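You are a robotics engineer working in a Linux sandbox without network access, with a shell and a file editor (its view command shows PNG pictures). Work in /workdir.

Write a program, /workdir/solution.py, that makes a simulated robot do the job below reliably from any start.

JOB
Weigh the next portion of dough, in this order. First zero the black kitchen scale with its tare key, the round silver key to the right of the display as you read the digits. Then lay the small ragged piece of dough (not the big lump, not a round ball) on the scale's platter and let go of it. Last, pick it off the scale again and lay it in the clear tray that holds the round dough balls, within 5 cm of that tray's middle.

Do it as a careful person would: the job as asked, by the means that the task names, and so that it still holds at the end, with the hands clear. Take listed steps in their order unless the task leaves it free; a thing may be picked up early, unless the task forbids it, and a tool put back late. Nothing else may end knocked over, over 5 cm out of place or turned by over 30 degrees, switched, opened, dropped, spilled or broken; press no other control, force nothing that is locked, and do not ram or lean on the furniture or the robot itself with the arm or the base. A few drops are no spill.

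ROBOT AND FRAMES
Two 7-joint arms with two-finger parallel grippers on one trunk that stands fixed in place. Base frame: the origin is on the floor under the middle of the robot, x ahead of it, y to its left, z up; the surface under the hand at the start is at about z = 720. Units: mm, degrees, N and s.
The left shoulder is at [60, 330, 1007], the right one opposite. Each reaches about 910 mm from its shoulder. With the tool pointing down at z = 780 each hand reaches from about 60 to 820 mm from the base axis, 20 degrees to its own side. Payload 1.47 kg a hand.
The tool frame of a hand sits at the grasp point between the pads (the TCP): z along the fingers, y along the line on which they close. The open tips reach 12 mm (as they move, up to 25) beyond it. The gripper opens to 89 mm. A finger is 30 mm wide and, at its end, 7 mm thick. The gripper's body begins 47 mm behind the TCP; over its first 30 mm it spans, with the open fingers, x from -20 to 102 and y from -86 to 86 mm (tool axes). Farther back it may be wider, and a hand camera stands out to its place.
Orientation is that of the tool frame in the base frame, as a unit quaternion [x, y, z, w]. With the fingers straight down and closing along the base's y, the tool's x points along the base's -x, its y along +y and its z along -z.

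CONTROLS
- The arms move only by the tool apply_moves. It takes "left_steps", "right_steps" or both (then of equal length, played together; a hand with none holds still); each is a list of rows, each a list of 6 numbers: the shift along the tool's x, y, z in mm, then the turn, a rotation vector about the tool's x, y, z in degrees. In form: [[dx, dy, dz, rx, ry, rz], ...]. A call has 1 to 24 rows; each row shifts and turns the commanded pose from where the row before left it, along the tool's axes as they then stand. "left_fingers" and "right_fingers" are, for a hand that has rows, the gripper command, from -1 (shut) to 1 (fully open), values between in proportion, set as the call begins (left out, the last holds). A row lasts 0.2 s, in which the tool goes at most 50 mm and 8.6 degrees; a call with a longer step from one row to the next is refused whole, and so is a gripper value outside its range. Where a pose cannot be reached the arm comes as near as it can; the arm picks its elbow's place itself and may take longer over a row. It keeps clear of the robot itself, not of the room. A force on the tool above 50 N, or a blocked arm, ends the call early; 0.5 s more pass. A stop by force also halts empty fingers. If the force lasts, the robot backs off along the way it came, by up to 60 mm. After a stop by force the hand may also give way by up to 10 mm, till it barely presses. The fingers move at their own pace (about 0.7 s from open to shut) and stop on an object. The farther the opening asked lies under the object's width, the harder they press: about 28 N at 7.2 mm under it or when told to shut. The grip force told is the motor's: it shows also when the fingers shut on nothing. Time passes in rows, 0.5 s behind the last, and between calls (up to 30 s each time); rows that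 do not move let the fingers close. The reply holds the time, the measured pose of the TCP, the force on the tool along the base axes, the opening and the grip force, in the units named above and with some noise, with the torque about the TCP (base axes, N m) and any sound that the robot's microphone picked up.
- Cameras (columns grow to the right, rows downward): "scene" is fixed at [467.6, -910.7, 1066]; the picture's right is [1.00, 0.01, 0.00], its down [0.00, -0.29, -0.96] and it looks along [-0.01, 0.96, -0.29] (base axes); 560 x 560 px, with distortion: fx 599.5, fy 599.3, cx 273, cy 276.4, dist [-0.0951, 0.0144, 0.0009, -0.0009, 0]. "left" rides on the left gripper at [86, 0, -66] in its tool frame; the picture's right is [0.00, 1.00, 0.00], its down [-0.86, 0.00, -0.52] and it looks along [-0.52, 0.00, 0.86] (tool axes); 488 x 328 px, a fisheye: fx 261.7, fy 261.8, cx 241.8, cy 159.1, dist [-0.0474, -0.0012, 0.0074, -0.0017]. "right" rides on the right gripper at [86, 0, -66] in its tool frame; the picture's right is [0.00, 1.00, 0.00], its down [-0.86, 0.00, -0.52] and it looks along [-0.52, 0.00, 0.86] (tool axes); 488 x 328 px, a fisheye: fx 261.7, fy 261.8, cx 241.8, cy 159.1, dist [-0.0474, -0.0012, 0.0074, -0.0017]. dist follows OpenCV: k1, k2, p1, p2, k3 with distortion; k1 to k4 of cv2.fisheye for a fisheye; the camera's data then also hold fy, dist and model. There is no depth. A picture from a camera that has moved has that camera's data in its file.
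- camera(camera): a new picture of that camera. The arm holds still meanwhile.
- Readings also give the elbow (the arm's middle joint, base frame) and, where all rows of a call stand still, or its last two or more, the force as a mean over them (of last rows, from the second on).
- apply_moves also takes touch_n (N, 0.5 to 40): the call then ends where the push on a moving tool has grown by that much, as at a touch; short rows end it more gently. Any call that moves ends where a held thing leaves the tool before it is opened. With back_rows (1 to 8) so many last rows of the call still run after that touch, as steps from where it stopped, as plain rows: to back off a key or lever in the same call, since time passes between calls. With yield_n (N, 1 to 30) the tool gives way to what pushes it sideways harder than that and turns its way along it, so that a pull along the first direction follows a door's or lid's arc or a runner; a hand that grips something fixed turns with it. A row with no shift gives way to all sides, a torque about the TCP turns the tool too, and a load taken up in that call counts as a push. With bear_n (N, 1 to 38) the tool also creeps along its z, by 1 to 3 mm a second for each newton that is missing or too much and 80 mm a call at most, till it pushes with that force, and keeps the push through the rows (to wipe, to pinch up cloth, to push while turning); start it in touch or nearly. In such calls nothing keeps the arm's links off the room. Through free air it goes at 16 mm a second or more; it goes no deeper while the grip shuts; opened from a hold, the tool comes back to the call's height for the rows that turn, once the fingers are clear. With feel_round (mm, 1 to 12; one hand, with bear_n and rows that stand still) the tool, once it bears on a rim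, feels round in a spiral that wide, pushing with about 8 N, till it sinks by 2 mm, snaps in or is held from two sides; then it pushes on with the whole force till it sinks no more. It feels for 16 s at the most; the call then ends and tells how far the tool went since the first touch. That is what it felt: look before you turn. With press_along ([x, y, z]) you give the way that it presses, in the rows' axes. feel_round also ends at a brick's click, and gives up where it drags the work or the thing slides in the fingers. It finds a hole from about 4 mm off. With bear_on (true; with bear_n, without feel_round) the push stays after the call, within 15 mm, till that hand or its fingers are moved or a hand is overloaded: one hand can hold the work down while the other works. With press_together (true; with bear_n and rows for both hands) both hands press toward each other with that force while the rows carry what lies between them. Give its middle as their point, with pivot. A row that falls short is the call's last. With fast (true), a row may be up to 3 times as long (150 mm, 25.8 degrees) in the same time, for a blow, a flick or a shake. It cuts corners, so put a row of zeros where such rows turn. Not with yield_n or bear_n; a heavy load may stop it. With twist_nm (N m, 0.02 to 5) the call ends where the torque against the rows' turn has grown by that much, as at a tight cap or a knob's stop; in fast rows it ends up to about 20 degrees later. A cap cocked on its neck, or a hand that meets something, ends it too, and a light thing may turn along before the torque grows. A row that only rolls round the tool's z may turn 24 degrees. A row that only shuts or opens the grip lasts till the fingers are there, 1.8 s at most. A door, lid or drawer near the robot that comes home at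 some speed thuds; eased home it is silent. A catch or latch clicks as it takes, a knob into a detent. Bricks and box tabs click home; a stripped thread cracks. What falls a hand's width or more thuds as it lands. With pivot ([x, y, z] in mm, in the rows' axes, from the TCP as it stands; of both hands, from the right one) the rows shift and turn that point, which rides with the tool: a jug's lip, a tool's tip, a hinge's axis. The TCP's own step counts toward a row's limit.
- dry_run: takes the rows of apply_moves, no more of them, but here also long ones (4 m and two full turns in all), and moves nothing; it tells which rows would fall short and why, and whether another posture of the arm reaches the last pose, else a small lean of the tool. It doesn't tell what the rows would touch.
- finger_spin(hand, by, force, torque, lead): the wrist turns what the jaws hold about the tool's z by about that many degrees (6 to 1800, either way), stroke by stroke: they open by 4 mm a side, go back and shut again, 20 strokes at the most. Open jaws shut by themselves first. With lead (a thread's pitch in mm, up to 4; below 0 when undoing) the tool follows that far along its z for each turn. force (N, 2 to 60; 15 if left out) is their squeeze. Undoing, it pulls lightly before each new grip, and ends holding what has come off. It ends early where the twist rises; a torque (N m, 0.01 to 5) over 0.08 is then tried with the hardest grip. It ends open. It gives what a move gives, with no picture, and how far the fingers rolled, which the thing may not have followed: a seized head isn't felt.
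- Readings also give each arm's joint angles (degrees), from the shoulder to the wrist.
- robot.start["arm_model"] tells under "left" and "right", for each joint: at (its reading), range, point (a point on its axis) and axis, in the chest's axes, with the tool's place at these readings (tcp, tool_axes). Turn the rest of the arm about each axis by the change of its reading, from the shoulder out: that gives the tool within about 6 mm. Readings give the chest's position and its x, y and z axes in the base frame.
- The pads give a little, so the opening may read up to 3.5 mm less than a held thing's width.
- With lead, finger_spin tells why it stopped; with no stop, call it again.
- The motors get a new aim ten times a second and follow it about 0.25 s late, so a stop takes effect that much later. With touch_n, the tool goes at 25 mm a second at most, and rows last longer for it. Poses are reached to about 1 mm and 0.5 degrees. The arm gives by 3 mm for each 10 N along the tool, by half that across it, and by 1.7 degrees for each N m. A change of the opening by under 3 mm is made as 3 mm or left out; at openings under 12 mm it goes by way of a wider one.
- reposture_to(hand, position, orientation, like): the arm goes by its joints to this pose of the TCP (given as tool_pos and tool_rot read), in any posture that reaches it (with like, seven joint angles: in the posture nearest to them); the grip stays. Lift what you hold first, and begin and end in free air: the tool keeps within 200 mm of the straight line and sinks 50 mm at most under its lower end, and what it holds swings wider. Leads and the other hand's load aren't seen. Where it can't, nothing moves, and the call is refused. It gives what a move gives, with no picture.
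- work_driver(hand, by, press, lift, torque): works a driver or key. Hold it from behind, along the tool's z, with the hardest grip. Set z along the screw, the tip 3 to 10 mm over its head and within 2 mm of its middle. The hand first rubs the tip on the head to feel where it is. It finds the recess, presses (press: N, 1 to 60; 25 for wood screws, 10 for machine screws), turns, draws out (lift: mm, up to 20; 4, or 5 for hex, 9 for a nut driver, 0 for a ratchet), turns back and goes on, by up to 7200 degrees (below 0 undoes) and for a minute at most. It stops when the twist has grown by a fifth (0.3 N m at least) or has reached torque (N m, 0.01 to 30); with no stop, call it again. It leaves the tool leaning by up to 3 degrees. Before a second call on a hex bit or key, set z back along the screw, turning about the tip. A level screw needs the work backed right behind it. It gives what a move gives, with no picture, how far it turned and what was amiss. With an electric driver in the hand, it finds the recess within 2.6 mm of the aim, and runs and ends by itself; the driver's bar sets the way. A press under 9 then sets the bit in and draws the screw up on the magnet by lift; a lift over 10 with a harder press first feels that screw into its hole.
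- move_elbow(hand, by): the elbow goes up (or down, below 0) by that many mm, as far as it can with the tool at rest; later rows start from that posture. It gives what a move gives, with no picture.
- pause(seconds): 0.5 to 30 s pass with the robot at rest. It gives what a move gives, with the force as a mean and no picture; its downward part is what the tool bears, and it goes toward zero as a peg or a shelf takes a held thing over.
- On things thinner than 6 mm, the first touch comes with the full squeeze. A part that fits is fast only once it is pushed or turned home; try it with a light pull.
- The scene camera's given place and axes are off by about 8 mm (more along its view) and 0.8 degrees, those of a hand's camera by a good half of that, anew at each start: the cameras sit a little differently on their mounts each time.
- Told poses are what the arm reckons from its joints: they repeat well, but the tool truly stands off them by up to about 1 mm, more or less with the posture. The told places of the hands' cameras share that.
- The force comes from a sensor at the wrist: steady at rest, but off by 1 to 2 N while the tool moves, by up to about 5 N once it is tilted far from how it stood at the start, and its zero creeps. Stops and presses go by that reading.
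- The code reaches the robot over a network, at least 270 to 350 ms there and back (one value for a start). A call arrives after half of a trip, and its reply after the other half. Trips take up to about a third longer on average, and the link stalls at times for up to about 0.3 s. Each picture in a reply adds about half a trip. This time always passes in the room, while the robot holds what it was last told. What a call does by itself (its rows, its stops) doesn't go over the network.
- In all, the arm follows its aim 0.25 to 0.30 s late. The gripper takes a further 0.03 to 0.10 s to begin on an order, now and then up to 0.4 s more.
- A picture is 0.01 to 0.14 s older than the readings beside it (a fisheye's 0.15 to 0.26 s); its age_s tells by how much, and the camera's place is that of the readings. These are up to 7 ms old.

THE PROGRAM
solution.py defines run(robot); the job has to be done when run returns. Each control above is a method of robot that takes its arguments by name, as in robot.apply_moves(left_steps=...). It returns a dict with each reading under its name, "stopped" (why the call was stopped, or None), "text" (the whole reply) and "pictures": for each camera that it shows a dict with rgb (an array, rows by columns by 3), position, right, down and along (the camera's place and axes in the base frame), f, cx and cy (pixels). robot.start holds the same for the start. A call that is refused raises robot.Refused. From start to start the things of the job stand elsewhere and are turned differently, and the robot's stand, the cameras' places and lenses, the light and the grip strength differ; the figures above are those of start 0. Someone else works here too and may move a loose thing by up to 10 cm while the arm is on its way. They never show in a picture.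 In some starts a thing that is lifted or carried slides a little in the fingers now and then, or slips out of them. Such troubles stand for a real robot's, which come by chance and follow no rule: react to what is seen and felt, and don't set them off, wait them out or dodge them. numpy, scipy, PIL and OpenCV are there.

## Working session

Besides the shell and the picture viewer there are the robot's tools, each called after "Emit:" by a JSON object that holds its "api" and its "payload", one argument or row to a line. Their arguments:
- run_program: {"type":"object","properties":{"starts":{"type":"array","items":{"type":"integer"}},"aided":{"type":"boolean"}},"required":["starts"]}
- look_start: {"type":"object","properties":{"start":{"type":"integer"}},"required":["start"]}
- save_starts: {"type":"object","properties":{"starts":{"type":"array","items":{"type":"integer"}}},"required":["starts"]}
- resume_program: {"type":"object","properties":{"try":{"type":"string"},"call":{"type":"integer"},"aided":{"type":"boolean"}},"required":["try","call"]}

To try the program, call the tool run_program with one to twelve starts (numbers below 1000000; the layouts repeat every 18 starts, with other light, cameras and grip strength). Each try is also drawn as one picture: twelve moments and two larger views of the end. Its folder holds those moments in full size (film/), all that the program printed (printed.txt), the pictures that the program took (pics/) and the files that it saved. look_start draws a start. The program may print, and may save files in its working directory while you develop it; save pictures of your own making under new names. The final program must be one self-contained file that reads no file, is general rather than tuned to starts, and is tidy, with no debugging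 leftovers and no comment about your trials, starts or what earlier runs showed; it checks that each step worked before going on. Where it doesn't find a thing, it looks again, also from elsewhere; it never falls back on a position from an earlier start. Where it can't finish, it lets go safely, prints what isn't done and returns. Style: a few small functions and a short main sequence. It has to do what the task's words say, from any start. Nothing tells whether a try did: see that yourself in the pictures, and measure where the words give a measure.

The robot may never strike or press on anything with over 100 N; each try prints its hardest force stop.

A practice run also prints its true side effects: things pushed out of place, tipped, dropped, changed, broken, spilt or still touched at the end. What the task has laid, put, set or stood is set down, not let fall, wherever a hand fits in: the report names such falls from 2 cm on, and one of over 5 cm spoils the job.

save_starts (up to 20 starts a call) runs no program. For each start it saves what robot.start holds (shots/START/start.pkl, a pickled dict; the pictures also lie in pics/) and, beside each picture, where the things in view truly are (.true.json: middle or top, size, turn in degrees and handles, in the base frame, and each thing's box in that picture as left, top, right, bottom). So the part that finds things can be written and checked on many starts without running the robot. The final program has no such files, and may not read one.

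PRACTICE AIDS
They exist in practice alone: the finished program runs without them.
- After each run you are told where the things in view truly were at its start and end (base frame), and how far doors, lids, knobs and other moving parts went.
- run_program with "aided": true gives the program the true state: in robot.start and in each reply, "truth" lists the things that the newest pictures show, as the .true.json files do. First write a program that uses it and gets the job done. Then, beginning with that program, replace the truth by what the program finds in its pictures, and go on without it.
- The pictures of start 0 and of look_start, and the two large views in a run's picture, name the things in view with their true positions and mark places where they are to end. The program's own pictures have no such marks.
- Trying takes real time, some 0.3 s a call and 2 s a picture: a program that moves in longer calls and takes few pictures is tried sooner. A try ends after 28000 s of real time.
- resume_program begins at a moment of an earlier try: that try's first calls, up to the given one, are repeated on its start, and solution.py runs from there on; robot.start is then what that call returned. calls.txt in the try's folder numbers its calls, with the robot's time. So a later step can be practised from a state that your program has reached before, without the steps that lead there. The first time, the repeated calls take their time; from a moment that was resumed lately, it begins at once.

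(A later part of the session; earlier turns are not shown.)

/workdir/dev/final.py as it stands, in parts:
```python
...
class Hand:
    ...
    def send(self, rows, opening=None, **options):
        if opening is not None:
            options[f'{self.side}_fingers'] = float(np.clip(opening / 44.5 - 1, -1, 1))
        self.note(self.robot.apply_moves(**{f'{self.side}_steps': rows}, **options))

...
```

View /tmp/m.png

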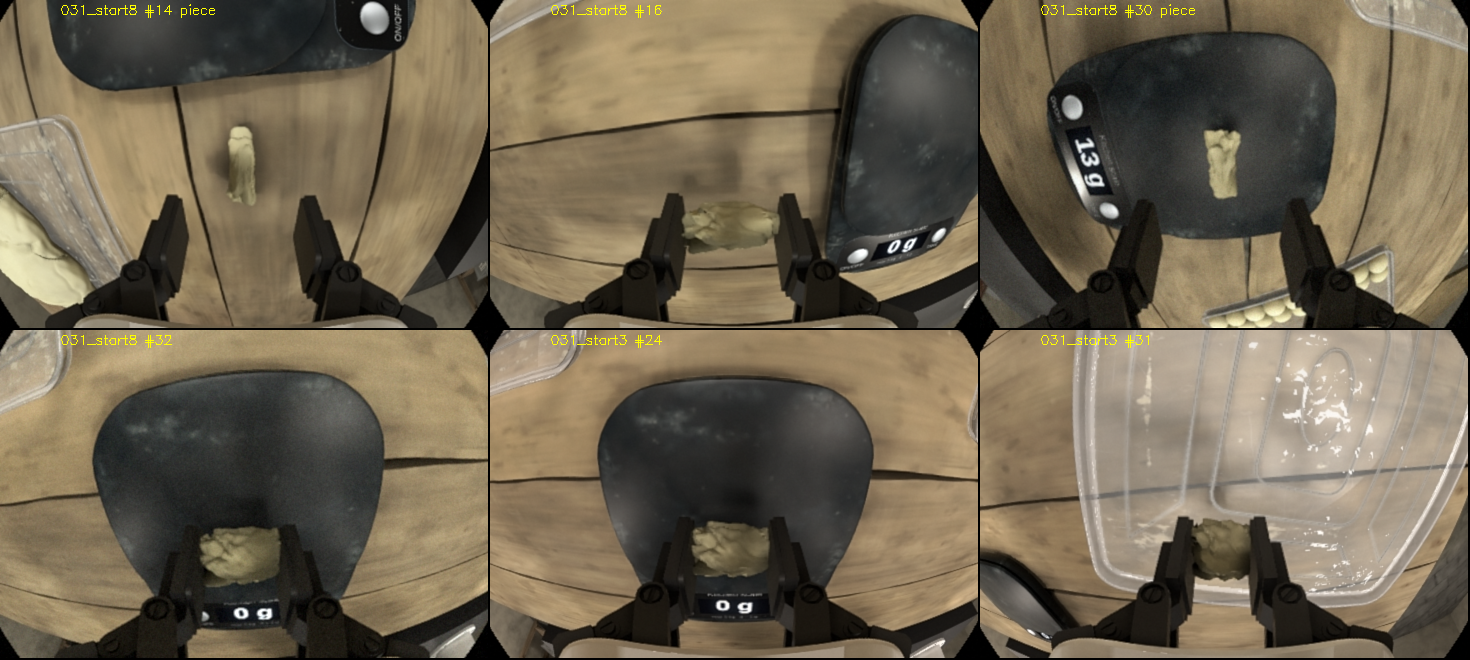

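Emit:
{"api": "run_program", "payload": {
  "starts": [108000,132679,157358,182037,206716,231395,256074,280753,305432]
}}

```text
start 108000: the program ran to its end; ended at 107 s after 60 calls; force stops 0; side effects: none; picture: runs/032_start108000/film.png
truly, at the start (base frame, mm): tare key middle [377.0, 103.0, 741.0], slid to -0.0 (shut 0.0, open 2.0); torn dough piece middle [449.0, 322.0, 727.0]; scale platter top [480.0, 150.0, 748.0], turned -90.0 degrees; free part of the ball tray top [520.0, -226.0, 723.0], turned 79.0 degrees; dough lump middle [746.0, 405.0, 746.0]; power key middle [377.0, 197.0, 741.0], slid to -0.0 (shut 0.0, open 2.0); kitchen scale middle [450.0, 150.0, 734.0], turned -90.0 degrees; dough tray middle [753.0, 374.0, 728.0], turned 88.0 degrees; ball tray middle [554.0, -233.0, 728.0], turned 79.0 degrees; dough ball middle [694.0, -138.0, 735.0]; dough ball middle [689.0, -168.0, 735.0]; dough ball middle [685.0, -197.0, 735.0]; dough ball middle [680.0, -227.0, 735.0]; dough ball middle [728.0, -146.0, 735.0]; dough ball middle [723.0, -176.0, 735.0]; dough ball middle [675.0, -256.0, 735.0]
truly, at the end (base frame, mm): tare key middle [377.0, 103.0, 741.0], slid to -0.0 (shut 0.0, open 2.0); torn dough piece middle [548.0, -237.0, 733.0]; scale platter top [481.0, 150.0, 748.0], turned -90.0 degrees; free part of the ball tray top [520.0, -226.0, 723.0], turned 79.0 degrees; ball tray middle [554.0, -233.0, 728.0], turned 79.0 degrees; power key middle [377.0, 197.0, 741.0], slid to -0.0 (shut 0.0, open 2.0); dough ball middle [680.0, -227.0, 735.0]; dough ball middle [685.0, -197.0, 735.0]; dough ball middle [675.0, -256.0, 735.0]; dough ball middle [689.0, -168.0, 735.0]; dough ball middle [670.0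, -286.0, 735.0]; dough ball middle [694.0, -138.0, 735.0]; dough ball middle [664.0, -315.0, 735.0]; dough ball middle [658.0, -345.0, 735.0]; kitchen scale middle [451.0, 150.0, 734.0], turned -90.0 degrees; dough ball middle [711.0, -234.0, 734.0]
truly, parts that move: tare key slides from 0 (shut) to 2 (open) mm: -0 at the start, -0 to 1.5 on the way, -0 at the end; power key slides from 0 (shut) to 2 (open) mm: -0 at the start, -0 to -0 on the way, -0 at the end
Done: the scale was tared, and the piece was weighed and lies in the tray.

start 132679: the program ran to its end; ended at 110 s after 64 calls; force stops 0; side effects: none; picture: runs/032_start132679/film.png
truly, at the start (base frame, mm): tare key middle [377.0, 53.0, 741.0], slid to -0.0 (shut 0.0, open 2.0); torn dough piece middle [449.0, 272.0, 727.0]; scale platter top [480.0, 100.0, 748.0], turned -90.0 degrees; free part of the ball tray top [758.0, -199.0, 723.0], turned 8.0 degrees; power key middle [377.0, 147.0, 741.0], slid to -0.0 (shut 0.0, open 2.0); kitchen scale middle [450.0, 100.0, 734.0], turned -90.0 degrees; ball tray middle [762.0, -234.0, 728.0], turned 8.0 degrees; dough ball middle [661.0, -372.0, 735.0]; dough ball middle [690.0, -369.0, 735.0]; dough ball middle [720.0, -365.0, 735.0]; dough ball middle [663.0, -403.0, 735.0]; dough ball middle [749.0, -361.0, 735.0]; dough lump middle [746.0, 355.0, 746.0]; dough ball middle [693.0, -399.0, 735.0]; dough ball middle [723.0, -395.0, 735.0]; dough ball middle [779.0, -356.0, 735.0]
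truly, at the end (base frame, mm): tare key middle [378.0, 53.0, 741.0], slid to -0.0 (shut 0.0, open 2.0); torn dough piece middle [759.0, -237.0, 733.0]; scale platter top [481.0, 100.0, 748.0], turned -90.0 degrees; free part of the ball tray top [758.0, -199.0, 723.0], turned 8.0 degrees; ball tray middle [762.0, -234.0, 728.0], turned 8.0 degrees; dough ball middle [661.0, -372.0, 735.0]; dough ball middle [690.0, -369.0, 735.0]; dough ball middle [720.0, -365.0, 735.0]; dough ball middle [749.0, -361.0, 735.0]; dough ball middle [663.0, -403.0, 735.0]; dough ball middle [693.0, -399.0, 735.0]; dough ball middle [779.0, -356.0, 735.0]; dough ball middle [723.0, -395.0, 735.0]; dough ball middle [752.0, -391.0, 735.0]; dough ball middle [808.0, -351.0, 735.0]; dough ball middle [782.0, -387.0, 735.0]
truly, parts that move: tare key slides from 0 (shut) to 2 (open) mm: -0 at the start, -0 to 1.5 on the way, -0 at the end; power key slides from 0 (shut) to 2 (open) mm: -0 at the start, -0 to -0 on the way, -0 at the end
Done: the scale was tared, and the piece was weighed and lies in the tray.

start 157358: the program ran to its end; ended at 111 s after 62 calls; force stops 0; side effects: none; picture: runs/032_start157358/film.png
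truly, at the start (base frame, mm): tare key middle [377.0, 53.0, 741.0], slid to -0.0 (shut 0.0, open 2.0); torn dough piece middle [449.0, 272.0, 727.0]; scale platter top [481.0, 100.0, 748.0], turned -90.0 degrees; free part of the ball tray top [747.0, -41.0, 723.0], turned -3.0 degrees; power key middle [377.0, 147.0, 741.0], slid to -0.0 (shut 0.0, open 2.0); kitchen scale middle [451.0, 100.0, 734.0], turned -90.0 degrees; dough ball middle [620.0, -194.0, 735.0]; dough ball middle [617.0, -224.0, 735.0]; dough ball middle [650.0, -196.0, 735.0]; dough ball middle [648.0, -226.0, 735.0]; dough ball middle [680.0, -197.0, 735.0]; dough ball middle [677.0, -228.0, 735.0]; dough ball middle [710.0, -198.0, 735.0]; dough ball middle [707.0, -229.0, 735.0]; ball tray middle [745.0, -76.0, 728.0], turned -3.0 degrees; dough ball middle [740.0, -199.0, 735.0]
truly, at the end (base frame, mm): tare key middle [377.0, 53.0, 741.0], slid to -0.0 (shut 0.0, open 2.0); torn dough piece middle [744.0, -79.0, 733.0]; scale platter top [480.0, 100.0, 748.0], turned -90.0 degrees; free part of the ball tray top [747.0, -41.0, 723.0], turned -3.0 degrees; dough ball middle [620.0, -194.0, 735.0]; dough ball middle [650.0, -196.0, 735.0]; dough ball middle [680.0, -197.0, 735.0]; dough ball middle [617.0, -224.0, 735.0]; ball tray middle [745.0, -76.0, 728.0], turned -3.0 degrees; dough ball middle [648.0, -226.0, 735.0]; dough ball middle [710.0, -198.0, 735.0]; dough ball middle [677.0, -228.0, 735.0]; dough ball middle [740.0, -199.0, 735.0]; dough ball middle [707.0, -229.0, 735.0]; dough ball middle [737.0, -230.0, 735.0]; dough ball middle [769.0, -200.0, 735.0]
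truly, parts that move: tare key slides from 0 (shut) to 2 (open) mm: -0 at the start, -0 to 1.5 on the way, -0 at the end; power key slides from 0 (shut) to 2 (open) mm: -0 at the start, -0 to -0 on the way, -0 at the end
Done: the scale was tared, and the piece was weighed and lies in the tray.

start 182037: the program ran to its end; ended at 144 s after 79 calls; force stops 0; side effects: none; picture: runs/032_start182037/film.png
truly, at the start (base frame, mm): tare key middle [377.0, 53.0, 741.0], slid to -0.0 (shut 0.0, open 2.0); torn dough piece middle [449.0, 272.0, 727.0]; scale platter top [481.0, 100.0, 748.0], turned -90.0 degrees; free part of the ball tray top [641.0, -256.0, 723.0], turned 75.0 degrees; power key middle [377.0, 147.0, 741.0], slid to -0.0 (shut 0.0, open 2.0); kitchen scale middle [451.0, 100.0, 734.0], turned -90.0 degrees; dough lump middle [746.0, 355.0, 746.0]; dough tray middle [753.0, 324.0, 728.0], turned 88.0 degrees; ball tray middle [675.0, -265.0, 728.0], turned 75.0 degrees
truly, at the end (base frame, mm): tare key middle [378.0, 53.0, 741.0], slid to -0.0 (shut 0.0, open 2.0); torn dough piece middle [672.0, -266.0, 733.0]; scale platter top [481.0, 100.0, 748.0], turned -90.0 degrees; free part of the ball tray top [641.0, -256.0, 723.0], turned 75.0 degrees; ball tray middle [675.0, -265.0, 728.0], turned 75.0 degrees; dough ball middle [801.0, -267.0, 735.0]; dough ball middle [795.0, -296.0, 735.0]; dough ball middle [808.0, -238.0, 735.0]; dough ball middle [814.0, -208.0, 735.0]; dough ball middle [787.0, -325.0, 735.0]; dough ball middle [820.0, -179.0, 735.0]; dough ball middle [780.0, -354.0, 735.0]; power key middle [377.0, 147.0, 741.0], slid to -0.0 (shut 0.0, open 2.0); dough ball middle [772.0,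 -383.0, 735.0]; dough ball middle [831.0, -276.0, 734.0]; dough ball middle [824.0, -305.0, 735.0]
truly, parts that move: tare key slides from 0 (shut) to 2 (open) mm: -0 at the start, -0 to 1.5 on the way, -0 at the end; power key slides from 0 (shut) to 2 (open) mm: -0 at the start, -0 to -0 on the way, -0 at the end
Done: the scale was tared, and the piece was weighed and lies in the tray.

start 206716: the program ran to its end; ended at 126 s after 69 calls; force stops 0; side effects: none; picture: runs/032_start206716/film.png
truly, at the start (base frame, mm): tare key middle [377.0, 53.0, 741.0], slid to -0.0 (shut 0.0, open 2.0); torn dough piece middle [449.0, 272.0, 727.0]; scale platter top [481.0, 100.0, 748.0], turned -90.0 degrees; free part of the ball tray top [697.0, -312.0, 723.0], turned 128.0 degrees; power key middle [377.0, 147.0, 741.0], slid to -0.0 (shut 0.0, open 2.0); kitchen scale middle [451.0, 100.0, 734.0], turned -90.0 degrees; dough lump middle [746.0, 355.0, 746.0]; dough tray middle [753.0, 324.0, 728.0], turned 88.0 degrees; dough ball middle [745.0, -123.0, 735.0]; dough ball middle [764.0, -147.0, 735.0]; ball tray middle [725.0, -291.0, 728.0], turned 128.0 degrees; dough ball middle [773.0, -103.0, 735.0]
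truly, at the end (base frame, mm): tare key middle [378.0, 53.0, 741.0], slid to -0.0 (shut 0.0, open 2.0); torn dough piece middle [724.0, -290.0, 733.0]; scale platter top [481.0, 100.0, 748.0], turned -90.0 degrees; free part of the ball tray top [697.0, -312.0, 723.0], turned 128.0 degrees; ball tray middle [725.0, -291.0, 728.0], turned 128.0 degrees; dough ball middle [745.0, -123.0, 735.0]; dough ball middle [764.0, -147.0, 735.0]; dough ball middle [784.0, -169.0, 735.0]; dough ball middle [804.0, -192.0, 735.0]; dough ball middle [773.0, -103.0, 735.0]; dough ball middle [792.0, -126.0, 735.0]; dough ball middle [822.0, -215.0, 735.0]; dough ball middle [811.0, -150.0, 734.0]; dough ball middle [829.0, -174.0, 734.0]; dough ball middle [841.0, -238.0, 735.0]; dough ball middle [848.0, -197.0, 735.0]
truly, parts that move: tare key slides from 0 (shut) to 2 (open) mm: -0 at the start, -0 to 1.5 on the way, -0 at the end; power key slides from 0 (shut) to 2 (open) mm: -0 at the start, -0 to -0 on the way, -0 at the end
Done: the scale was tared, and the piece was weighed and lies in the tray.

start 231395: the program ran to its end; ended at 107 s after 62 calls; force stops 0; side effects: none; picture: runs/032_start231395/film.png
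truly, at the start (base frame, mm): tare key middle [427.0, 103.0, 741.0], slid to -0.0 (shut 0.0, open 2.0); torn dough piece middle [499.0, 322.0, 727.0]; scale platter top [531.0, 150.0, 748.0], turned -90.0 degrees; free part of the ball tray top [739.0, -236.0, 723.0], turned 78.0 degrees; power key middle [427.0, 197.0, 741.0], slid to -0.0 (shut 0.0, open 2.0); kitchen scale middle [501.0, 150.0, 734.0], turned -90.0 degrees; ball tray middle [773.0, -243.0, 728.0], turned 78.0 degrees
truly, at the end (base frame, mm): tare key middle [427.0, 103.0, 741.0], slid to -0.0 (shut 0.0, open 2.0); torn dough piece middle [779.0, -252.0, 733.0]; scale platter top [531.0, 150.0, 748.0], turned -90.0 degrees; free part of the ball tray top [739.0, -236.0, 723.0], turned 78.0 degrees; ball tray middle [773.0, -243.0, 728.0], turned 78.0 degrees; power key middle [427.0, 197.0, 741.0], slid to -0.0 (shut 0.0, open 2.0); dough ball middle [899.0, -239.0, 735.0]; dough ball middle [894.0, -268.0, 735.0]; dough ball middle [905.0, -209.0, 735.0]; dough ball middle [888.0, -297.0, 735.0]; dough ball middle [908.0, -179.0, 735.0]; dough ball middle [882.0, -326.0, 735.0]; dough ball middle [913.0, -149.0, 735.0]; dough ball middle [876.0, -356.0, 735.0]; dough ball middle [930.0, -246.0, 734.0]; dough ball middle [924.0, -275.0, 735.0]
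truly, parts that move: tare key slides from 0 (shut) to 2 (open) mm: -0 at the start, -0 to 1.5 on the way, -0 at the end; power key slides from 0 (shut) to 2 (open) mm: -0 at the start, -0 to -0 on the way, -0 at the end
Done: the scale was tared, and the piece was weighed and lies in the tray.

start 256074: the program ran to its end; ended at 111 s after 60 calls; force stops 0; side effects: none; picture: runs/032_start256074/film.png
truly, at the start (base frame, mm): tare key middle [377.0, 103.0, 741.0], slid to -0.0 (shut 0.0, open 2.0); torn dough piece middle [449.0, 322.0, 727.0]; scale platter top [481.0, 150.0, 748.0], turned -90.0 degrees; free part of the ball tray top [602.0, -150.0, 723.0], turned -87.0 degrees; dough ball middle [438.0, -70.0, 735.0]; dough ball middle [440.0, -100.0, 735.0]; dough ball middle [436.0, -40.0, 735.0]; dough ball middle [442.0, -130.0, 735.0]; dough ball middle [408.0, -71.0, 735.0]; dough ball middle [409.0, -100.0, 735.0]; dough ball middle [406.0, -41.0, 735.0]; dough ball middle [444.0, -160.0, 735.0]; dough ball middle [411.0, -130.0, 735.0]; ball tray middle [567.0, -152.0, 728.0], turned -87.0 degrees; dough ball middle [413.0, -160.0, 735.0]; dough ball middle [446.0, -189.0, 735.0]
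truly, at the end (base frame, mm): tare key middle [377.0, 103.0, 741.0], slid to -0.0 (shut 0.0, open 2.0); torn dough piece middle [564.0, -158.0, 733.0]; scale platter top [481.0, 150.0, 748.0], turned -90.0 degrees; free part of the ball tray top [602.0, -150.0, 723.0], turned -87.0 degrees; dough ball middle [442.0, -130.0, 735.0]; dough ball middle [440.0, -100.0, 735.0]; dough ball middle [411.0, -130.0, 735.0]; dough ball middle [409.0, -100.0, 735.0]; dough ball middle [444.0, -160.0, 735.0]; dough ball middle [438.0, -70.0, 735.0]; dough ball middle [413.0, -160.0, 735.0]; dough ball middle [408.0, -71.0, 735.0]; dough ball middle [446.0, -189.0, 735.0]; dough ball middle [415.0, -190.0, 734.0]; dough ball middle [436.0, -40.0, 735.0]; dough ball middle [406.0, -41.0, 735.0]
truly, parts that move: tare key slides from 0 (shut) to 2 (open) mm: -0 at the start, -0 to 1.5 on the way, -0 at the end; power key slides from 0 (shut) to 2 (open) mm: -0 at the start, -0 to -0 on the way, -0 at the end
Done: the scale was tared, and the piece was weighed and lies in the tray.

start 280753: the program ran to its end; ended at 117 s after 65 calls; force stops 0; side effects: none; picture: runs/032_start280753/film.png
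truly, at the start (base frame, mm): tare key middle [377.0, 53.0, 741.0], slid to -0.0 (shut 0.0, open 2.0); torn dough piece middle [449.0, 272.0, 727.0]; scale platter top [480.0, 100.0, 748.0], turned -90.0 degrees; free part of the ball tray top [638.0, -216.0, 723.0], turned 73.0 degrees; ball tray middle [671.0, -227.0, 728.0], turned 73.0 degrees; dough lump middle [746.0, 355.0, 746.0]; dough tray middle [753.0, 324.0, 728.0], turned 88.0 degrees; power key middle [377.0, 147.0, 741.0], slid to -0.0 (shut 0.0, open 2.0); kitchen scale middle [450.0, 100.0, 734.0], turned -90.0 degrees; dough ball middle [781.0, -291.0, 735.0]; dough ball middle [789.0, -262.0, 735.0]; dough ball middle [773.0, -319.0, 735.0]; dough ball middle [797.0, -234.0, 735.0]; dough ball middle [764.0, -348.0, 735.0]; dough ball middle [805.0, -204.0, 735.0]; dough ball middle [755.0, -377.0, 735.0]
truly, at the end (base frame, mm): tare key middle [378.0, 53.0, 741.0], slid to -0.0 (shut 0.0, open 2.0); torn dough piece middle [667.0, -225.0, 732.0]; scale platter top [481.0, 100.0, 748.0], turned -90.0 degrees; free part of the ball tray top [638.0, -216.0, 723.0], turned 73.0 degrees; ball tray middle [671.0, -227.0, 728.0], turned 73.0 degrees; dough ball middle [789.0, -262.0, 735.0]; dough ball middle [797.0, -234.0, 735.0]; dough ball middle [781.0, -291.0, 735.0]; dough ball middle [805.0, -204.0, 735.0]; dough ball middle [773.0, -319.0, 735.0]; dough ball middle [812.0, -175.0, 735.0]; dough ball middle [764.0, -348.0, 735.0]; power key middle [377.0, 147.0, 741.0], slid to -0.0 (shut 0.0, open 2.0); dough ball middle [819.0, -146.0, 735.0]; dough ball middle [755.0, -377.0, 735.0]; kitchen scale middle [451.0, 100.0, 734.0], turned -90.0 degrees
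truly, parts that move: tare key slides from 0 (shut) to 2 (open) mm: -0 at the start, -0 to 1.5 on the way, -0 at the end; power key slides from 0 (shut) to 2 (open) mm: -0 at the start, -0 to -0 on the way, -0 at the end
Done: the scale was tared, and the piece was weighed and lies in the tray.

start 305432: the program ran to its end; ended at 106 s after 62 calls; force stops 0; side effects: none; picture: runs/032_start305432/film.png
truly, at the start (base frame, mm): tare key middle [377.0, 53.0, 741.0], slid to -0.0 (shut 0.0, open 2.0); torn dough piece middle [449.0, 272.0, 727.0]; scale platter top [481.0, 100.0, 748.0], turned -90.0 degrees; free part of the ball tray top [640.0, -302.0, 723.0], turned -153.0 degrees; dough ball middle [475.0, -173.0, 735.0]; power key middle [377.0, 147.0, 741.0], slid to -0.0 (shut 0.0, open 2.0); dough ball middle [449.0, -187.0, 735.0]; dough ball middle [502.0, -159.0, 734.0]; dough ball middle [529.0, -147.0, 734.0]; dough ball middle [490.0, -205.0, 735.0]; dough ball middle [515.0, -189.0, 735.0]; dough ball middle [463.0, -220.0, 735.0]; dough ball middle [542.0, -175.0, 735.0]; dough ball middle [555.0, -133.0, 735.0]; kitchen scale middle [451.0, 100.0, 734.0], turned -90.0 degrees; dough ball middle [568.0, -161.0, 735.0]
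truly, at the end (base frame, mm): tare key middle [378.0, 53.0, 741.0], slid to -0.0 (shut 0.0, open 2.0); torn dough piece middle [622.0, -271.0, 733.0]; scale platter top [481.0, 100.0, 748.0], turned -90.0 degrees; free part of the ball tray top [640.0, -302.0, 723.0], turned -153.0 degrees; dough ball middle [490.0, -205.0, 735.0]; dough ball middle [515.0, -189.0, 735.0]; dough ball middle [463.0, -220.0, 735.0]; dough ball middle [475.0, -173.0, 735.0]; dough ball middle [502.0, -159.0, 734.0]; dough ball middle [542.0, -175.0, 735.0]; dough ball middle [449.0, -187.0, 735.0]; dough ball middle [529.0, -147.0, 734.0]; dough ball middle [568.0, -161.0, 735.0]; dough ball middle [555.0, -133.0, 735.0]; dough ball middle [595.0, -147.0, 735.0]; dough ball middle [582.0, -119.0, 735.0]
truly, parts that move: tare key slides from 0 (shut) to 2 (open) mm: -0 at the start, -0 to 1.5 on the way, -0 at the end; power key slides from 0 (shut) to 2 (open) mm: -0 at the start, -0 to -0 on the way, -0 at the end
Done: the scale was tared, and the piece was weighed and lies in the tray.
```

```bash
cd /workdir && ls runs/032_start182037 runs/032_start182037/pics | head -80; cat runs/032_start182037/calls.txt | tr '\n' ';' | sed 's/apply_moves/mv/g'
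```

```text
runs/032_start182037:
calls.txt
film
film.png
pics
printed.txt
solution.py

runs/032_start182037/pics:
000_left.json
000_left.png
000_right.json
000_right.png
000_scene.json
000_scene.png
008_left.json
008_left.png
010_left.json
010_left.png
013_left.json
013_left.png
019_left.json
019_left.png
021_left.json
021_left.png
024_left.json
024_left.png
026_left.json
026_left.png
029_left.json
029_left.png
033_left.json
033_left.png
036_left.json
036_left.png
039_left.json
039_left.png
046_left.json
046_left.png
048_left.json
048_left.png
050_left.json
050_left.png
053_left.json
053_left.png
057_right.json
057_right.png
059_right.json
059_right.png
064_right.json
064_right.png
074_left.json
074_left.png
078_right.json
078_right.png
081_right.json
081_right.png
086_right.json
086_right.png
089_right.json
089_right.png
092_right.json
092_right.png
098_right.json
098_right.png
100_right.json
100_right.png
1 2.1 s mv;2 4.8 s reposture_to;3 5.8 s mv;4 8.6 s reposture_to;5 12.1 s mv;6 12.4 s camera;7 15.7 s mv;8 16.1 s camera;9 19.1 s mv;10 19.4 s camera;11 21.6 s mv;12 23.9 s mv;13 25.1 s mv;14 27.2 s mv;15 27.5 s camera;16 29.5 s mv;17 29.8 s camera;18 32.4 s mv;19 32.7 s camera;20 35.5 s mv;21 35.8 s camera;22 40.3 s mv;23 40.6 s camera;24 42.5 s mv;25 45.4 s mv;26 45.7 s camera;27 47.5 s mv;28 49.3 s mv;29 49.6 s camera;30 52.5 s mv;31 52.8 s camera;32 56.0 s mv;33 57.5 s mv;34 59.1 s mv;35 63.2 s mv;36 63.5 s camera;37 65.4 s mv;38 65.7 s camera;39 67.6 s mv;40 67.9 s camera;41 69.3 s mv;42 69.7 s camera;43 74.1 s mv;44 76.4 s mv;45 76.7 s camera;46 81.3 s mv;47 81.6 s camera;48 84.3 s mv;49 87.2 s mv;50 87.5 s camera;51 89.6 s mv;52 90.3 s mv;53 91.7 s mv;54 93.2 s mv;55 94.8 s mv;56 99.5 s mv;57 102.9 s mv;58 103.2 s camera;59 107.1 s mv;60 110.1 s mv;61 110.4 s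 camera;62 115.0 s mv;63 115.3 s camera;64 117.5 s mv;65 121.0 s mv;66 122.1 s mv;67 122.4 s camera;68 124.0 s mv;69 125.2 s mv;70 125.5 s camera;71 130.8 s mv;72 131.1 s camera;73 136.0 s mv;74 137.2 s mv;75 139.3 s mv;76 141.6 s mv;77 141.9 s camera;78 143.3 s mv;79 143.6 s camera;
```

View /workdir/runs/032_start182037/film.png

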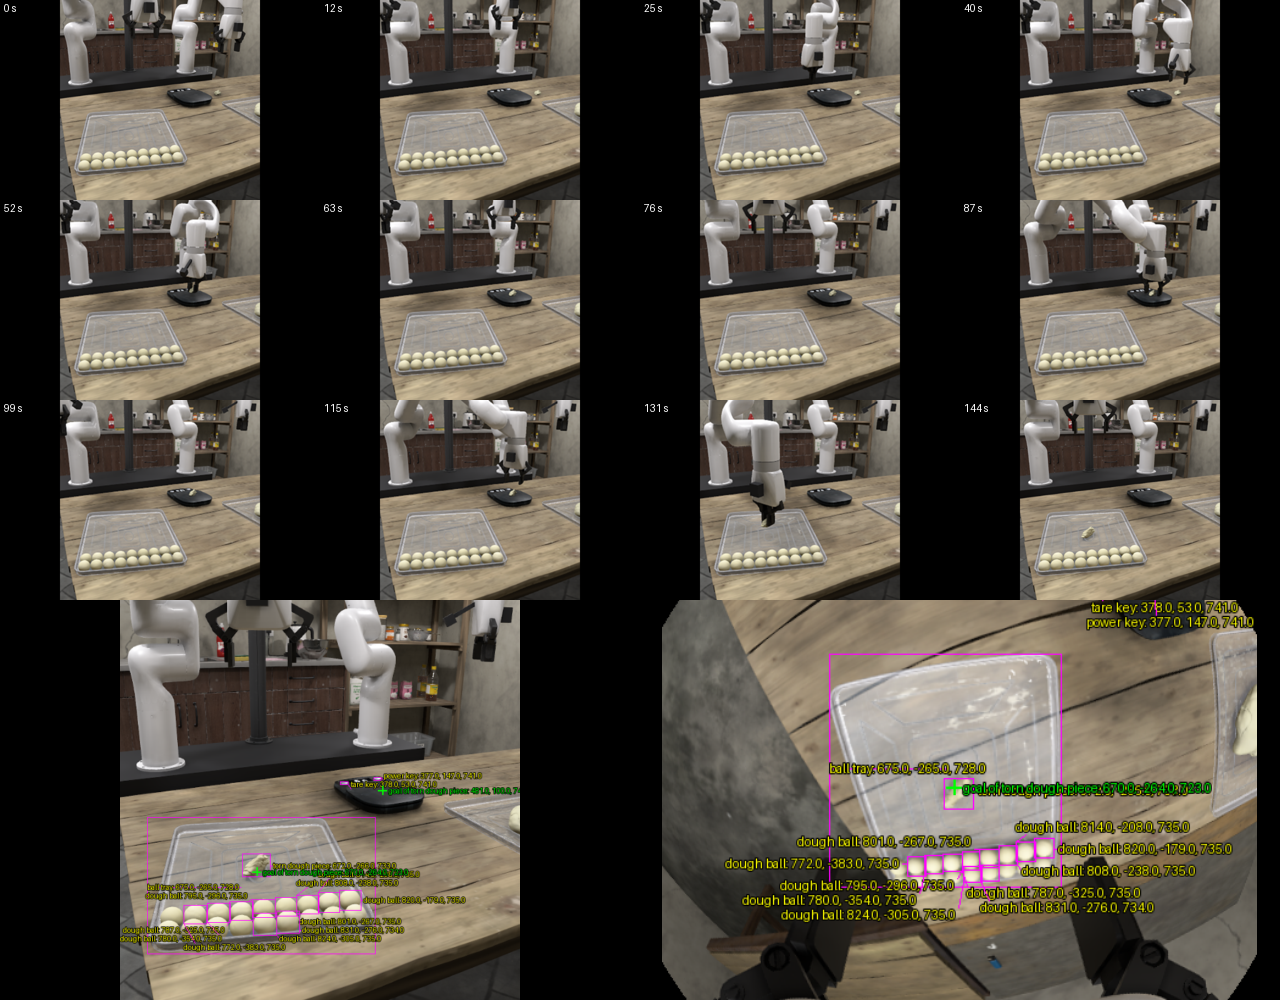

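Emit:
{"api": "run_program", "payload": {
  "starts": [330111,354790,379469,404148,428827,453506,478185,502864,527543]
}}

```text
start 330111: the program ran to its end; ended at 133 s after 72 calls; force stops 0; side effects: none; picture: runs/033_start330111/film.png
truly, at the start (base frame, mm): tare key middle [427.0, 3.0, 741.0], slid to -0.0 (shut 0.0, open 2.0); torn dough piece middle [499.0, 222.0, 727.0]; scale platter top [530.0, 50.0, 748.0], turned -90.0 degrees; free part of the ball tray top [637.0, -378.0, 723.0], turned 98.0 degrees; kitchen scale middle [500.0, 50.0, 734.0], turned -90.0 degrees; power key middle [427.0, 97.0, 741.0], slid to -0.0 (shut 0.0, open 2.0); dough lump middle [796.0, 305.0, 746.0]; dough tray middle [803.0, 274.0, 728.0], turned 88.0 degrees; ball tray middle [672.0, -373.0, 728.0], turned 98.0 degrees
truly, at the end (base frame, mm): tare key middle [428.0, 3.0, 741.0], slid to -0.0 (shut 0.0, open 2.0); torn dough piece middle [673.0, -377.0, 733.0]; scale platter top [531.0, 50.0, 748.0], turned -90.0 degrees; free part of the ball tray top [637.0, -378.0, 723.0], turned 98.0 degrees; ball tray middle [672.0, -373.0, 728.0], turned 98.0 degrees; dough ball middle [778.0, -267.0, 735.0]; dough ball middle [772.0, -237.0, 735.0]; dough ball middle [784.0, -296.0, 735.0]; dough ball middle [789.0, -326.0, 735.0]; dough ball middle [794.0, -355.0, 735.0]; dough ball middle [799.0, -384.0, 735.0]; dough ball middle [812.0, -263.0, 735.0]; dough ball middle [807.0, -233.0, 735.0]; dough ball middle [817.0, -293.0, 734.0]; dough ball middle [820.0, -322.0, 734.0]; dough ball middle [804.0, -414.0, 735.0]
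truly, parts that move: tare key slides from 0 (shut) to 2 (open) mm: -0 at the start, -0 to 1.5 on the way, -0 at the end; power key slides from 0 (shut) to 2 (open) mm: -0 at the start, -0 to -0 on the way, -0 at the end
Done: the scale was tared, and the piece was weighed and lies in the tray.

start 354790: the program ran to its end; ended at 109 s after 65 calls; force stops 0; side effects: none; picture: runs/033_start354790/film.png
truly, at the start (base frame, mm): tare key middle [377.0, 53.0, 741.0], slid to -0.0 (shut 0.0, open 2.0); torn dough piece middle [449.0, 272.0, 727.0]; scale platter top [480.0, 100.0, 748.0], turned -90.0 degrees; free part of the ball tray top [604.0, -306.0, 723.0], turned 71.0 degrees; ball tray middle [637.0, -317.0, 728.0], turned 71.0 degrees; power key middle [377.0, 147.0, 741.0], slid to -0.0 (shut 0.0, open 2.0); kitchen scale middle [450.0, 100.0, 734.0], turned -90.0 degrees; dough ball middle [772.0, -298.0, 735.0]; dough ball middle [779.0, -269.0, 735.0]; dough ball middle [763.0, -327.0, 735.0]; dough ball middle [787.0, -240.0, 735.0]; dough ball middle [755.0, -355.0, 735.0]; dough ball middle [745.0, -384.0, 735.0]; dough ball middle [802.0, -310.0, 734.0]; dough ball middle [792.0, -338.0, 734.0]; dough ball middle [811.0, -281.0, 735.0]
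truly, at the end (base frame, mm): tare key middle [377.0, 53.0, 741.0], slid to -0.0 (shut 0.0, open 2.0); torn dough piece middle [636.0, -319.0, 733.0]; scale platter top [481.0, 100.0, 748.0], turned -90.0 degrees; free part of the ball tray top [604.0, -306.0, 723.0], turned 71.0 degrees; ball tray middle [637.0, -317.0, 728.0], turned 71.0 degrees; dough ball middle [763.0, -327.0, 735.0]; dough ball middle [772.0, -298.0, 735.0]; dough ball middle [755.0, -355.0, 735.0]; dough ball middle [779.0, -269.0, 735.0]; dough ball middle [745.0, -384.0, 735.0]; dough ball middle [787.0, -240.0, 735.0]; dough ball middle [736.0, -412.0, 735.0]; power key middle [377.0, 147.0, 741.0], slid to -0.0 (shut 0.0, open 2.0); dough ball middle [727.0, -441.0, 735.0]; dough ball middle [792.0, -338.0, 734.0]; dough ball middle [784.0, -366.0, 735.0]
truly, parts that move: tare key slides from 0 (shut) to 2 (open) mm: -0 at the start, -0 to 1.5 on the way, -0 at the end; power key slides from 0 (shut) to 2 (open) mm: -0 at the start, -0 to -0 on the way, -0 at the end
Done: the scale was tared, and the piece was weighed and lies in the tray.

start 379469: the program ran to its end; ended at 108 s after 61 calls; force stops 0; side effects: none; picture: runs/033_start379469/film.png
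truly, at the start (base frame, mm): tare key middle [377.0, 103.0, 741.0], slid to -0.0 (shut 0.0, open 2.0); torn dough piece middle [449.0, 322.0, 727.0]; scale platter top [481.0, 150.0, 748.0], turned -90.0 degrees; free part of the ball tray top [736.0, -263.0, 723.0], turned -174.0 degrees; power key middle [377.0, 197.0, 741.0], slid to -0.0 (shut 0.0, open 2.0); dough ball middle [600.0, -87.0, 735.0]; kitchen scale middle [451.0, 150.0, 734.0], turned -90.0 degrees; dough ball middle [601.0, -122.0, 735.0]; dough ball middle [629.0, -84.0, 735.0]; dough ball middle [632.0, -118.0, 735.0]; dough ball middle [659.0, -80.0, 734.0]; dough ball middle [661.0, -113.0, 735.0]; dough ball middle [689.0, -78.0, 734.0]; dough ball middle [691.0, -109.0, 735.0]; dough ball middle [718.0, -74.0, 735.0]; dough ball middle [720.0, -105.0, 735.0]
truly, at the end (base frame, mm): tare key middle [378.0, 103.0, 741.0], slid to -0.0 (shut 0.0, open 2.0); torn dough piece middle [729.0, -232.0, 734.0]; scale platter top [481.0, 150.0, 748.0], turned -90.0 degrees; free part of the ball tray top [736.0, -263.0, 723.0], turned -174.0 degrees; dough ball middle [601.0, -122.0, 735.0]; dough ball middle [632.0, -118.0, 735.0]; dough ball middle [661.0, -113.0, 735.0]; dough ball middle [600.0, -87.0, 735.0]; dough ball middle [629.0, -84.0, 735.0]; dough ball middle [691.0, -109.0, 735.0]; dough ball middle [659.0, -80.0, 734.0]; dough ball middle [689.0, -78.0, 734.0]; dough ball middle [720.0, -105.0, 735.0]; ball tray middle [733.0, -228.0, 728.0], turned -174.0 degrees; dough ball middle [718.0, -74.0, 735.0]; dough ball middle [750.0, -102.0, 735.0]
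truly, parts that move: tare key slides from 0 (shut) to 2 (open) mm: -0 at the start, -0 to 1.5 on the way, -0 at the end; power key slides from 0 (shut) to 2 (open) mm: -0 at the start, -0 to -0 on the way, -0 at the end
Done: the scale was tared, and the piece was weighed and lies in the tray.

start 404148: the program ran to its end; ended at 110 s after 63 calls; force stops 0; side effects: none; picture: runs/033_start404148/film.png
truly, at the start (base frame, mm): tare key middle [377.0, 53.0, 741.0], slid to -0.0 (shut 0.0, open 2.0); torn dough piece middle [449.0, 272.0, 727.0]; scale platter top [480.0, 100.0, 748.0], turned -90.0 degrees; free part of the ball tray top [671.0, -334.0, 723.0], turned 174.0 degrees; dough ball middle [626.0, -172.0, 735.0]; dough ball middle [596.0, -171.0, 735.0]; dough ball middle [656.0, -174.0, 735.0]; dough ball middle [631.0, -139.0, 734.0]; dough ball middle [600.0, -137.0, 735.0]; dough ball middle [660.0, -143.0, 734.0]; dough ball middle [566.0, -170.0, 735.0]; dough ball middle [685.0, -176.0, 735.0]; dough ball middle [571.0, -135.0, 735.0]; dough ball middle [690.0, -145.0, 735.0]; dough ball middle [715.0, -178.0, 735.0]; dough ball middle [720.0, -148.0, 735.0]
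truly, at the end (base frame, mm): tare key middle [378.0, 53.0, 741.0], slid to -0.0 (shut 0.0, open 2.0); torn dough piece middle [673.0, -296.0, 733.0]; scale platter top [481.0, 100.0, 748.0], turned -90.0 degrees; free part of the ball tray top [671.0, -334.0, 723.0], turned 174.0 degrees; dough ball middle [566.0, -170.0, 735.0]; dough ball middle [596.0, -171.0, 735.0]; dough ball middle [626.0, -172.0, 735.0]; dough ball middle [571.0, -135.0, 735.0]; dough ball middle [600.0, -137.0, 735.0]; dough ball middle [656.0, -174.0, 735.0]; dough ball middle [631.0, -139.0, 734.0]; dough ball middle [660.0, -143.0, 734.0]; dough ball middle [685.0, -176.0, 735.0]; ball tray middle [674.0, -299.0, 728.0], turned 174.0 degrees; dough ball middle [690.0, -145.0, 735.0]; dough ball middle [715.0, -178.0, 735.0]
truly, parts that move: tare key slides from 0 (shut) to 2 (open) mm: -0 at the start, -0 to 1.5 on the way, -0 at the end; power key slides from 0 (shut) to 2 (open) mm: -0 at the start, -0 to -0 on the way, -0 at the end
Done: the scale was tared, and the piece was weighed and lies in the tray.

start 428827: the program ran to its end; ended at 112 s after 62 calls; force stops 0; side effects: none; picture: runs/033_start428827/film.png
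truly, at the start (base frame, mm): tare key middle [377.0, 53.0, 741.0], slid to -0.0 (shut 0.0, open 2.0); torn dough piece middle [449.0, 272.0, 727.0]; scale platter top [481.0, 100.0, 748.0], turned -90.0 degrees; free part of the ball tray top [652.0, -257.0, 723.0], turned 106.0 degrees; kitchen scale middle [451.0, 100.0, 734.0], turned -90.0 degrees; power key middle [377.0, 147.0, 741.0], slid to -0.0 (shut 0.0, open 2.0); ball tray middle [686.0, -248.0, 728.0], turned 106.0 degrees; dough ball middle [767.0, -100.0, 735.0]; dough ball middle [777.0, -129.0, 735.0]; dough lump middle [746.0, 355.0, 746.0]; dough ball middle [787.0, -157.0, 735.0]; dough tray middle [753.0, 324.0, 728.0], turned 88.0 degrees; dough ball middle [796.0, -186.0, 735.0]; dough ball middle [801.0, -92.0, 735.0]; dough ball middle [805.0, -214.0, 735.0]; dough ball middle [810.0, -121.0, 735.0]
truly, at the end (base frame, mm): tare key middle [377.0, 53.0, 741.0], slid to -0.0 (shut 0.0, open 2.0); torn dough piece middle [682.0, -248.0, 733.0]; scale platter top [481.0, 100.0, 748.0], turned -90.0 degrees; free part of the ball tray top [652.0, -257.0, 723.0], turned 106.0 degrees; ball tray middle [686.0, -248.0, 728.0], turned 106.0 degrees; dough ball middle [777.0, -129.0, 735.0]; dough ball middle [767.0, -100.0, 735.0]; dough ball middle [787.0, -157.0, 735.0]; dough ball middle [796.0, -186.0, 735.0]; dough ball middle [805.0, -214.0, 735.0]; dough ball middle [813.0, -243.0, 735.0]; dough ball middle [810.0, -121.0, 735.0]; dough ball middle [801.0, -92.0, 735.0]; dough ball middle [819.0, -150.0, 734.0]; dough ball middle [826.0, -178.0, 734.0]; power key middle [377.0, 147.0, 741.0], slid to -0.0 (shut 0.0, open 2.0)
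truly, parts that move: tare key slides from 0 (shut) to 2 (open) mm: -0 at the start, -0 to 1.5 on the way, -0 at the end; power key slides from 0 (shut) to 2 (open) mm: -0 at the start, -0 to -0 on the way, -0 at the end
Done: the scale was tared, and the piece was weighed and lies in the tray.

start 453506: the program ran to its end; ended at 104 s after 61 calls; force stops 0; side effects: none; picture: runs/033_start453506/film.png
truly, at the start (base frame, mm): tare key middle [377.0, 103.0, 741.0], slid to -0.0 (shut 0.0, open 2.0); torn dough piece middle [449.0, 322.0, 727.0]; scale platter top [480.0, 150.0, 748.0], turned -90.0 degrees; free part of the ball tray top [687.0, -301.0, 723.0], turned 179.0 degrees; dough ball middle [598.0, -145.0, 735.0]; dough ball middle [568.0, -146.0, 735.0]; dough ball middle [570.0, -111.0, 735.0]; dough ball middle [600.0, -111.0, 735.0]; dough ball middle [628.0, -143.0, 735.0]; dough ball middle [630.0, -111.0, 734.0]; dough ball middle [658.0, -143.0, 735.0]; dough ball middle [659.0, -112.0, 734.0]; dough ball middle [688.0, -142.0, 735.0]; dough ball middle [689.0, -111.0, 735.0]; dough ball middle [718.0, -142.0, 735.0]; dough ball middle [720.0, -111.0, 735.0]
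truly, at the end (base frame, mm): tare key middle [378.0, 103.0, 741.0], slid to -0.0 (shut 0.0, open 2.0); torn dough piece middle [682.0, -275.0, 732.0]; scale platter top [481.0, 150.0, 748.0], turned -90.0 degrees; free part of the ball tray top [687.0, -301.0, 723.0], turned 179.0 degrees; dough ball middle [568.0, -146.0, 735.0]; dough ball middle [598.0, -145.0, 735.0]; dough ball middle [628.0, -143.0, 735.0]; dough ball middle [570.0, -111.0, 735.0]; dough ball middle [600.0, -111.0, 735.0]; dough ball middle [658.0, -143.0, 735.0]; dough ball middle [630.0, -111.0, 734.0]; dough ball middle [659.0, -112.0, 734.0]; dough ball middle [688.0, -142.0, 735.0]; ball tray middle [687.0, -266.0, 728.0], turned 179.0 degrees; dough ball middle [689.0, -111.0, 735.0]; dough ball middle [718.0, -142.0, 735.0]
truly, parts that move: tare key slides from 0 (shut) to 2 (open) mm: -0 at the start, -0 to 1.5 on the way, -0 at the end; power key slides from 0 (shut) to 2 (open) mm: -0 at the start, -0 to -0 on the way, -0 at the end
Done: the scale was tared, and the piece was weighed and lies in the tray.

start 478185: the program ran to its end; ended at 110 s after 64 calls; force stops 0; side effects: none; picture: runs/033_start478185/film.png
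truly, at the start (base frame, mm): tare key middle [427.0, 53.0, 741.0], slid to -0.0 (shut 0.0, open 2.0); torn dough piece middle [499.0, 272.0, 727.0]; scale platter top [530.0, 100.0, 748.0], turned -90.0 degrees; free part of the ball tray top [681.0, -261.0, 723.0], turned -33.0 degrees; dough ball middle [495.0, -330.0, 735.0]; dough ball middle [520.0, -346.0, 735.0]; power key middle [427.0, 147.0, 741.0], slid to -0.0 (shut 0.0, open 2.0); dough ball middle [477.0, -354.0, 735.0]; ball tray middle [662.0, -291.0, 728.0], turned -33.0 degrees; dough ball middle [545.0, -363.0, 735.0]; dough ball middle [502.0, -371.0, 735.0]; dough ball middle [570.0, -379.0, 735.0]; dough ball middle [527.0, -388.0, 735.0]; kitchen scale middle [500.0, 100.0, 734.0], turned -90.0 degrees; dough ball middle [595.0, -395.0, 735.0]; dough ball middle [552.0, -404.0, 735.0]
truly, at the end (base frame, mm): tare key middle [427.0, 53.0, 741.0], slid to -0.0 (shut 0.0, open 2.0); torn dough piece middle [662.0, -297.0, 733.0]; scale platter top [531.0, 100.0, 748.0], turned -90.0 degrees; free part of the ball tray top [681.0, -261.0, 723.0], turned -33.0 degrees; dough ball middle [495.0, -330.0, 735.0]; dough ball middle [520.0, -346.0, 735.0]; dough ball middle [545.0, -363.0, 735.0]; dough ball middle [477.0, -354.0, 735.0]; dough ball middle [502.0, -371.0, 735.0]; dough ball middle [570.0, -379.0, 735.0]; dough ball middle [527.0, -388.0, 735.0]; ball tray middle [662.0, -291.0, 728.0], turned -33.0 degrees; dough ball middle [595.0, -395.0, 735.0]; dough ball middle [552.0, -404.0, 735.0]; dough ball middle [577.0, -420.0, 735.0]; dough ball middle [620.0, -410.0, 735.0]
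truly, parts that move: tare key slides from 0 (shut) to 2 (open) mm: -0 at the start, -0 to 1.5 on the way, -0 at the end; power key slides from 0 (shut) to 2 (open) mm: -0 at the start, -0 to -0 on the way, -0 at the end
Done: the scale was tared, and the piece was weighed and lies in the tray.

start 502864: the program ran to its end; ended at 130 s after 67 calls; force stops 0; side effects: none; picture: runs/033_start502864/film.png
truly, at the start (base frame, mm): tare key middle [377.0, -47.0, 741.0], slid to -0.0 (shut 0.0, open 2.0); torn dough piece middle [449.0, 172.0, 727.0]; scale platter top [480.0, 0.0, 748.0], turned -90.0 degrees; free part of the ball tray top [661.0, -276.0, 723.0], turned -95.0 degrees; dough ball middle [474.0, -229.0, 735.0]; dough ball middle [477.0, -199.0, 735.0]; dough ball middle [472.0, -259.0, 735.0]; dough ball middle [480.0, -170.0, 735.0]; dough ball middle [470.0, -289.0, 734.0]; dough ball middle [483.0, -140.0, 735.0]; dough ball middle [467.0, -318.0, 734.0]; dough ball middle [505.0, -233.0, 735.0]; dough ball middle [507.0, -203.0, 735.0]; dough ball middle [503.0, -263.0, 735.0]; dough ball middle [510.0, -173.0, 735.0]; dough ball middle [501.0, -292.0, 735.0]
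truly, at the end (base frame, mm): tare key middle [377.0, -47.0, 741.0], slid to -0.0 (shut 0.0, open 2.0); torn dough piece middle [627.0, -274.0, 733.0]; scale platter top [481.0, 0.0, 748.0], turned -90.0 degrees; free part of the ball tray top [661.0, -276.0, 723.0], turned -95.0 degrees; dough ball middle [507.0, -203.0, 735.0]; dough ball middle [505.0, -233.0, 735.0]; dough ball middle [477.0, -199.0, 735.0]; dough ball middle [510.0, -173.0, 735.0]; dough ball middle [474.0, -229.0, 735.0]; dough ball middle [480.0, -170.0, 735.0]; dough ball middle [503.0, -263.0, 735.0]; dough ball middle [472.0, -259.0, 735.0]; dough ball middle [513.0, -144.0, 735.0]; dough ball middle [483.0, -140.0, 735.0]; dough ball middle [501.0, -292.0, 735.0]; dough ball middle [470.0, -289.0, 734.0]
truly, parts that move: tare key slides from 0 (shut) to 2 (open) mm: -0 at the start, -0 to 1.5 on the way, -0 at the end; power key slides from 0 (shut) to 2 (open) mm: -0 at the start, -0 to -0 on the way, -0 at the end
Done: the scale was tared, and the piece was weighed and lies in the tray.

start 527543: the program ran to its end; ended at 146 s after 84 calls; force stops 0; side effects: none; picture: runs/033_start527543/film.png
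truly, at the start (base frame, mm): tare key middle [377.0, 103.0, 741.0], slid to -0.0 (shut 0.0, open 2.0); torn dough piece middle [449.0, 322.0, 727.0]; scale platter top [481.0, 150.0, 748.0], turned -90.0 degrees; free part of the ball tray top [798.0, -175.0, 723.0], turned -19.0 degrees; power key middle [377.0, 197.0, 741.0], slid to -0.0 (shut 0.0, open 2.0); kitchen scale middle [451.0, 150.0, 734.0], turned -90.0 degrees; dough ball middle [633.0, -286.0, 735.0]; dough ball middle [622.0, -314.0, 735.0]; dough ball middle [661.0, -296.0, 735.0]; dough ball middle [650.0, -324.0, 735.0]; dough ball middle [689.0, -306.0, 735.0]; dough ball middle [678.0, -334.0, 735.0]; dough lump middle [746.0, 405.0, 746.0]; dough ball middle [717.0, -315.0, 735.0]; dough tray middle [753.0, 374.0, 728.0], turned 88.0 degrees; dough ball middle [706.0, -344.0, 735.0]
truly, at the end (base frame, mm): tare key middle [377.0, 103.0, 741.0], slid to -0.0 (shut 0.0, open 2.0); torn dough piece middle [788.0, -208.0, 733.0]; scale platter top [481.0, 150.0, 748.0], turned -90.0 degrees; free part of the ball tray top [798.0, -175.0, 723.0], turned -19.0 degrees; dough ball middle [633.0, -286.0, 735.0]; dough ball middle [661.0, -296.0, 735.0]; dough ball middle [689.0, -306.0, 735.0]; dough ball middle [621.0, -314.0, 735.0]; ball tray middle [786.0, -208.0, 728.0], turned -19.0 degrees; dough ball middle [650.0, -324.0, 735.0]; dough ball middle [717.0, -315.0, 735.0]; dough ball middle [678.0, -334.0, 735.0]; dough ball middle [746.0, -325.0, 735.0]; dough ball middle [706.0, -344.0, 735.0]; dough ball middle [734.0, -354.0, 735.0]; dough ball middle [774.0, -334.0, 735.0]
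truly, parts that move: tare key slides from 0 (shut) to 2 (open) mm: -0 at the start, -0 to 1.5 on the way, -0 at the end; power key slides from 0 (shut) to 2 (open) mm: -0 at the start, -0 to -0 on the way, -0 at the end
Done: the scale was tared, and the piece was weighed and lies in the tray.
```

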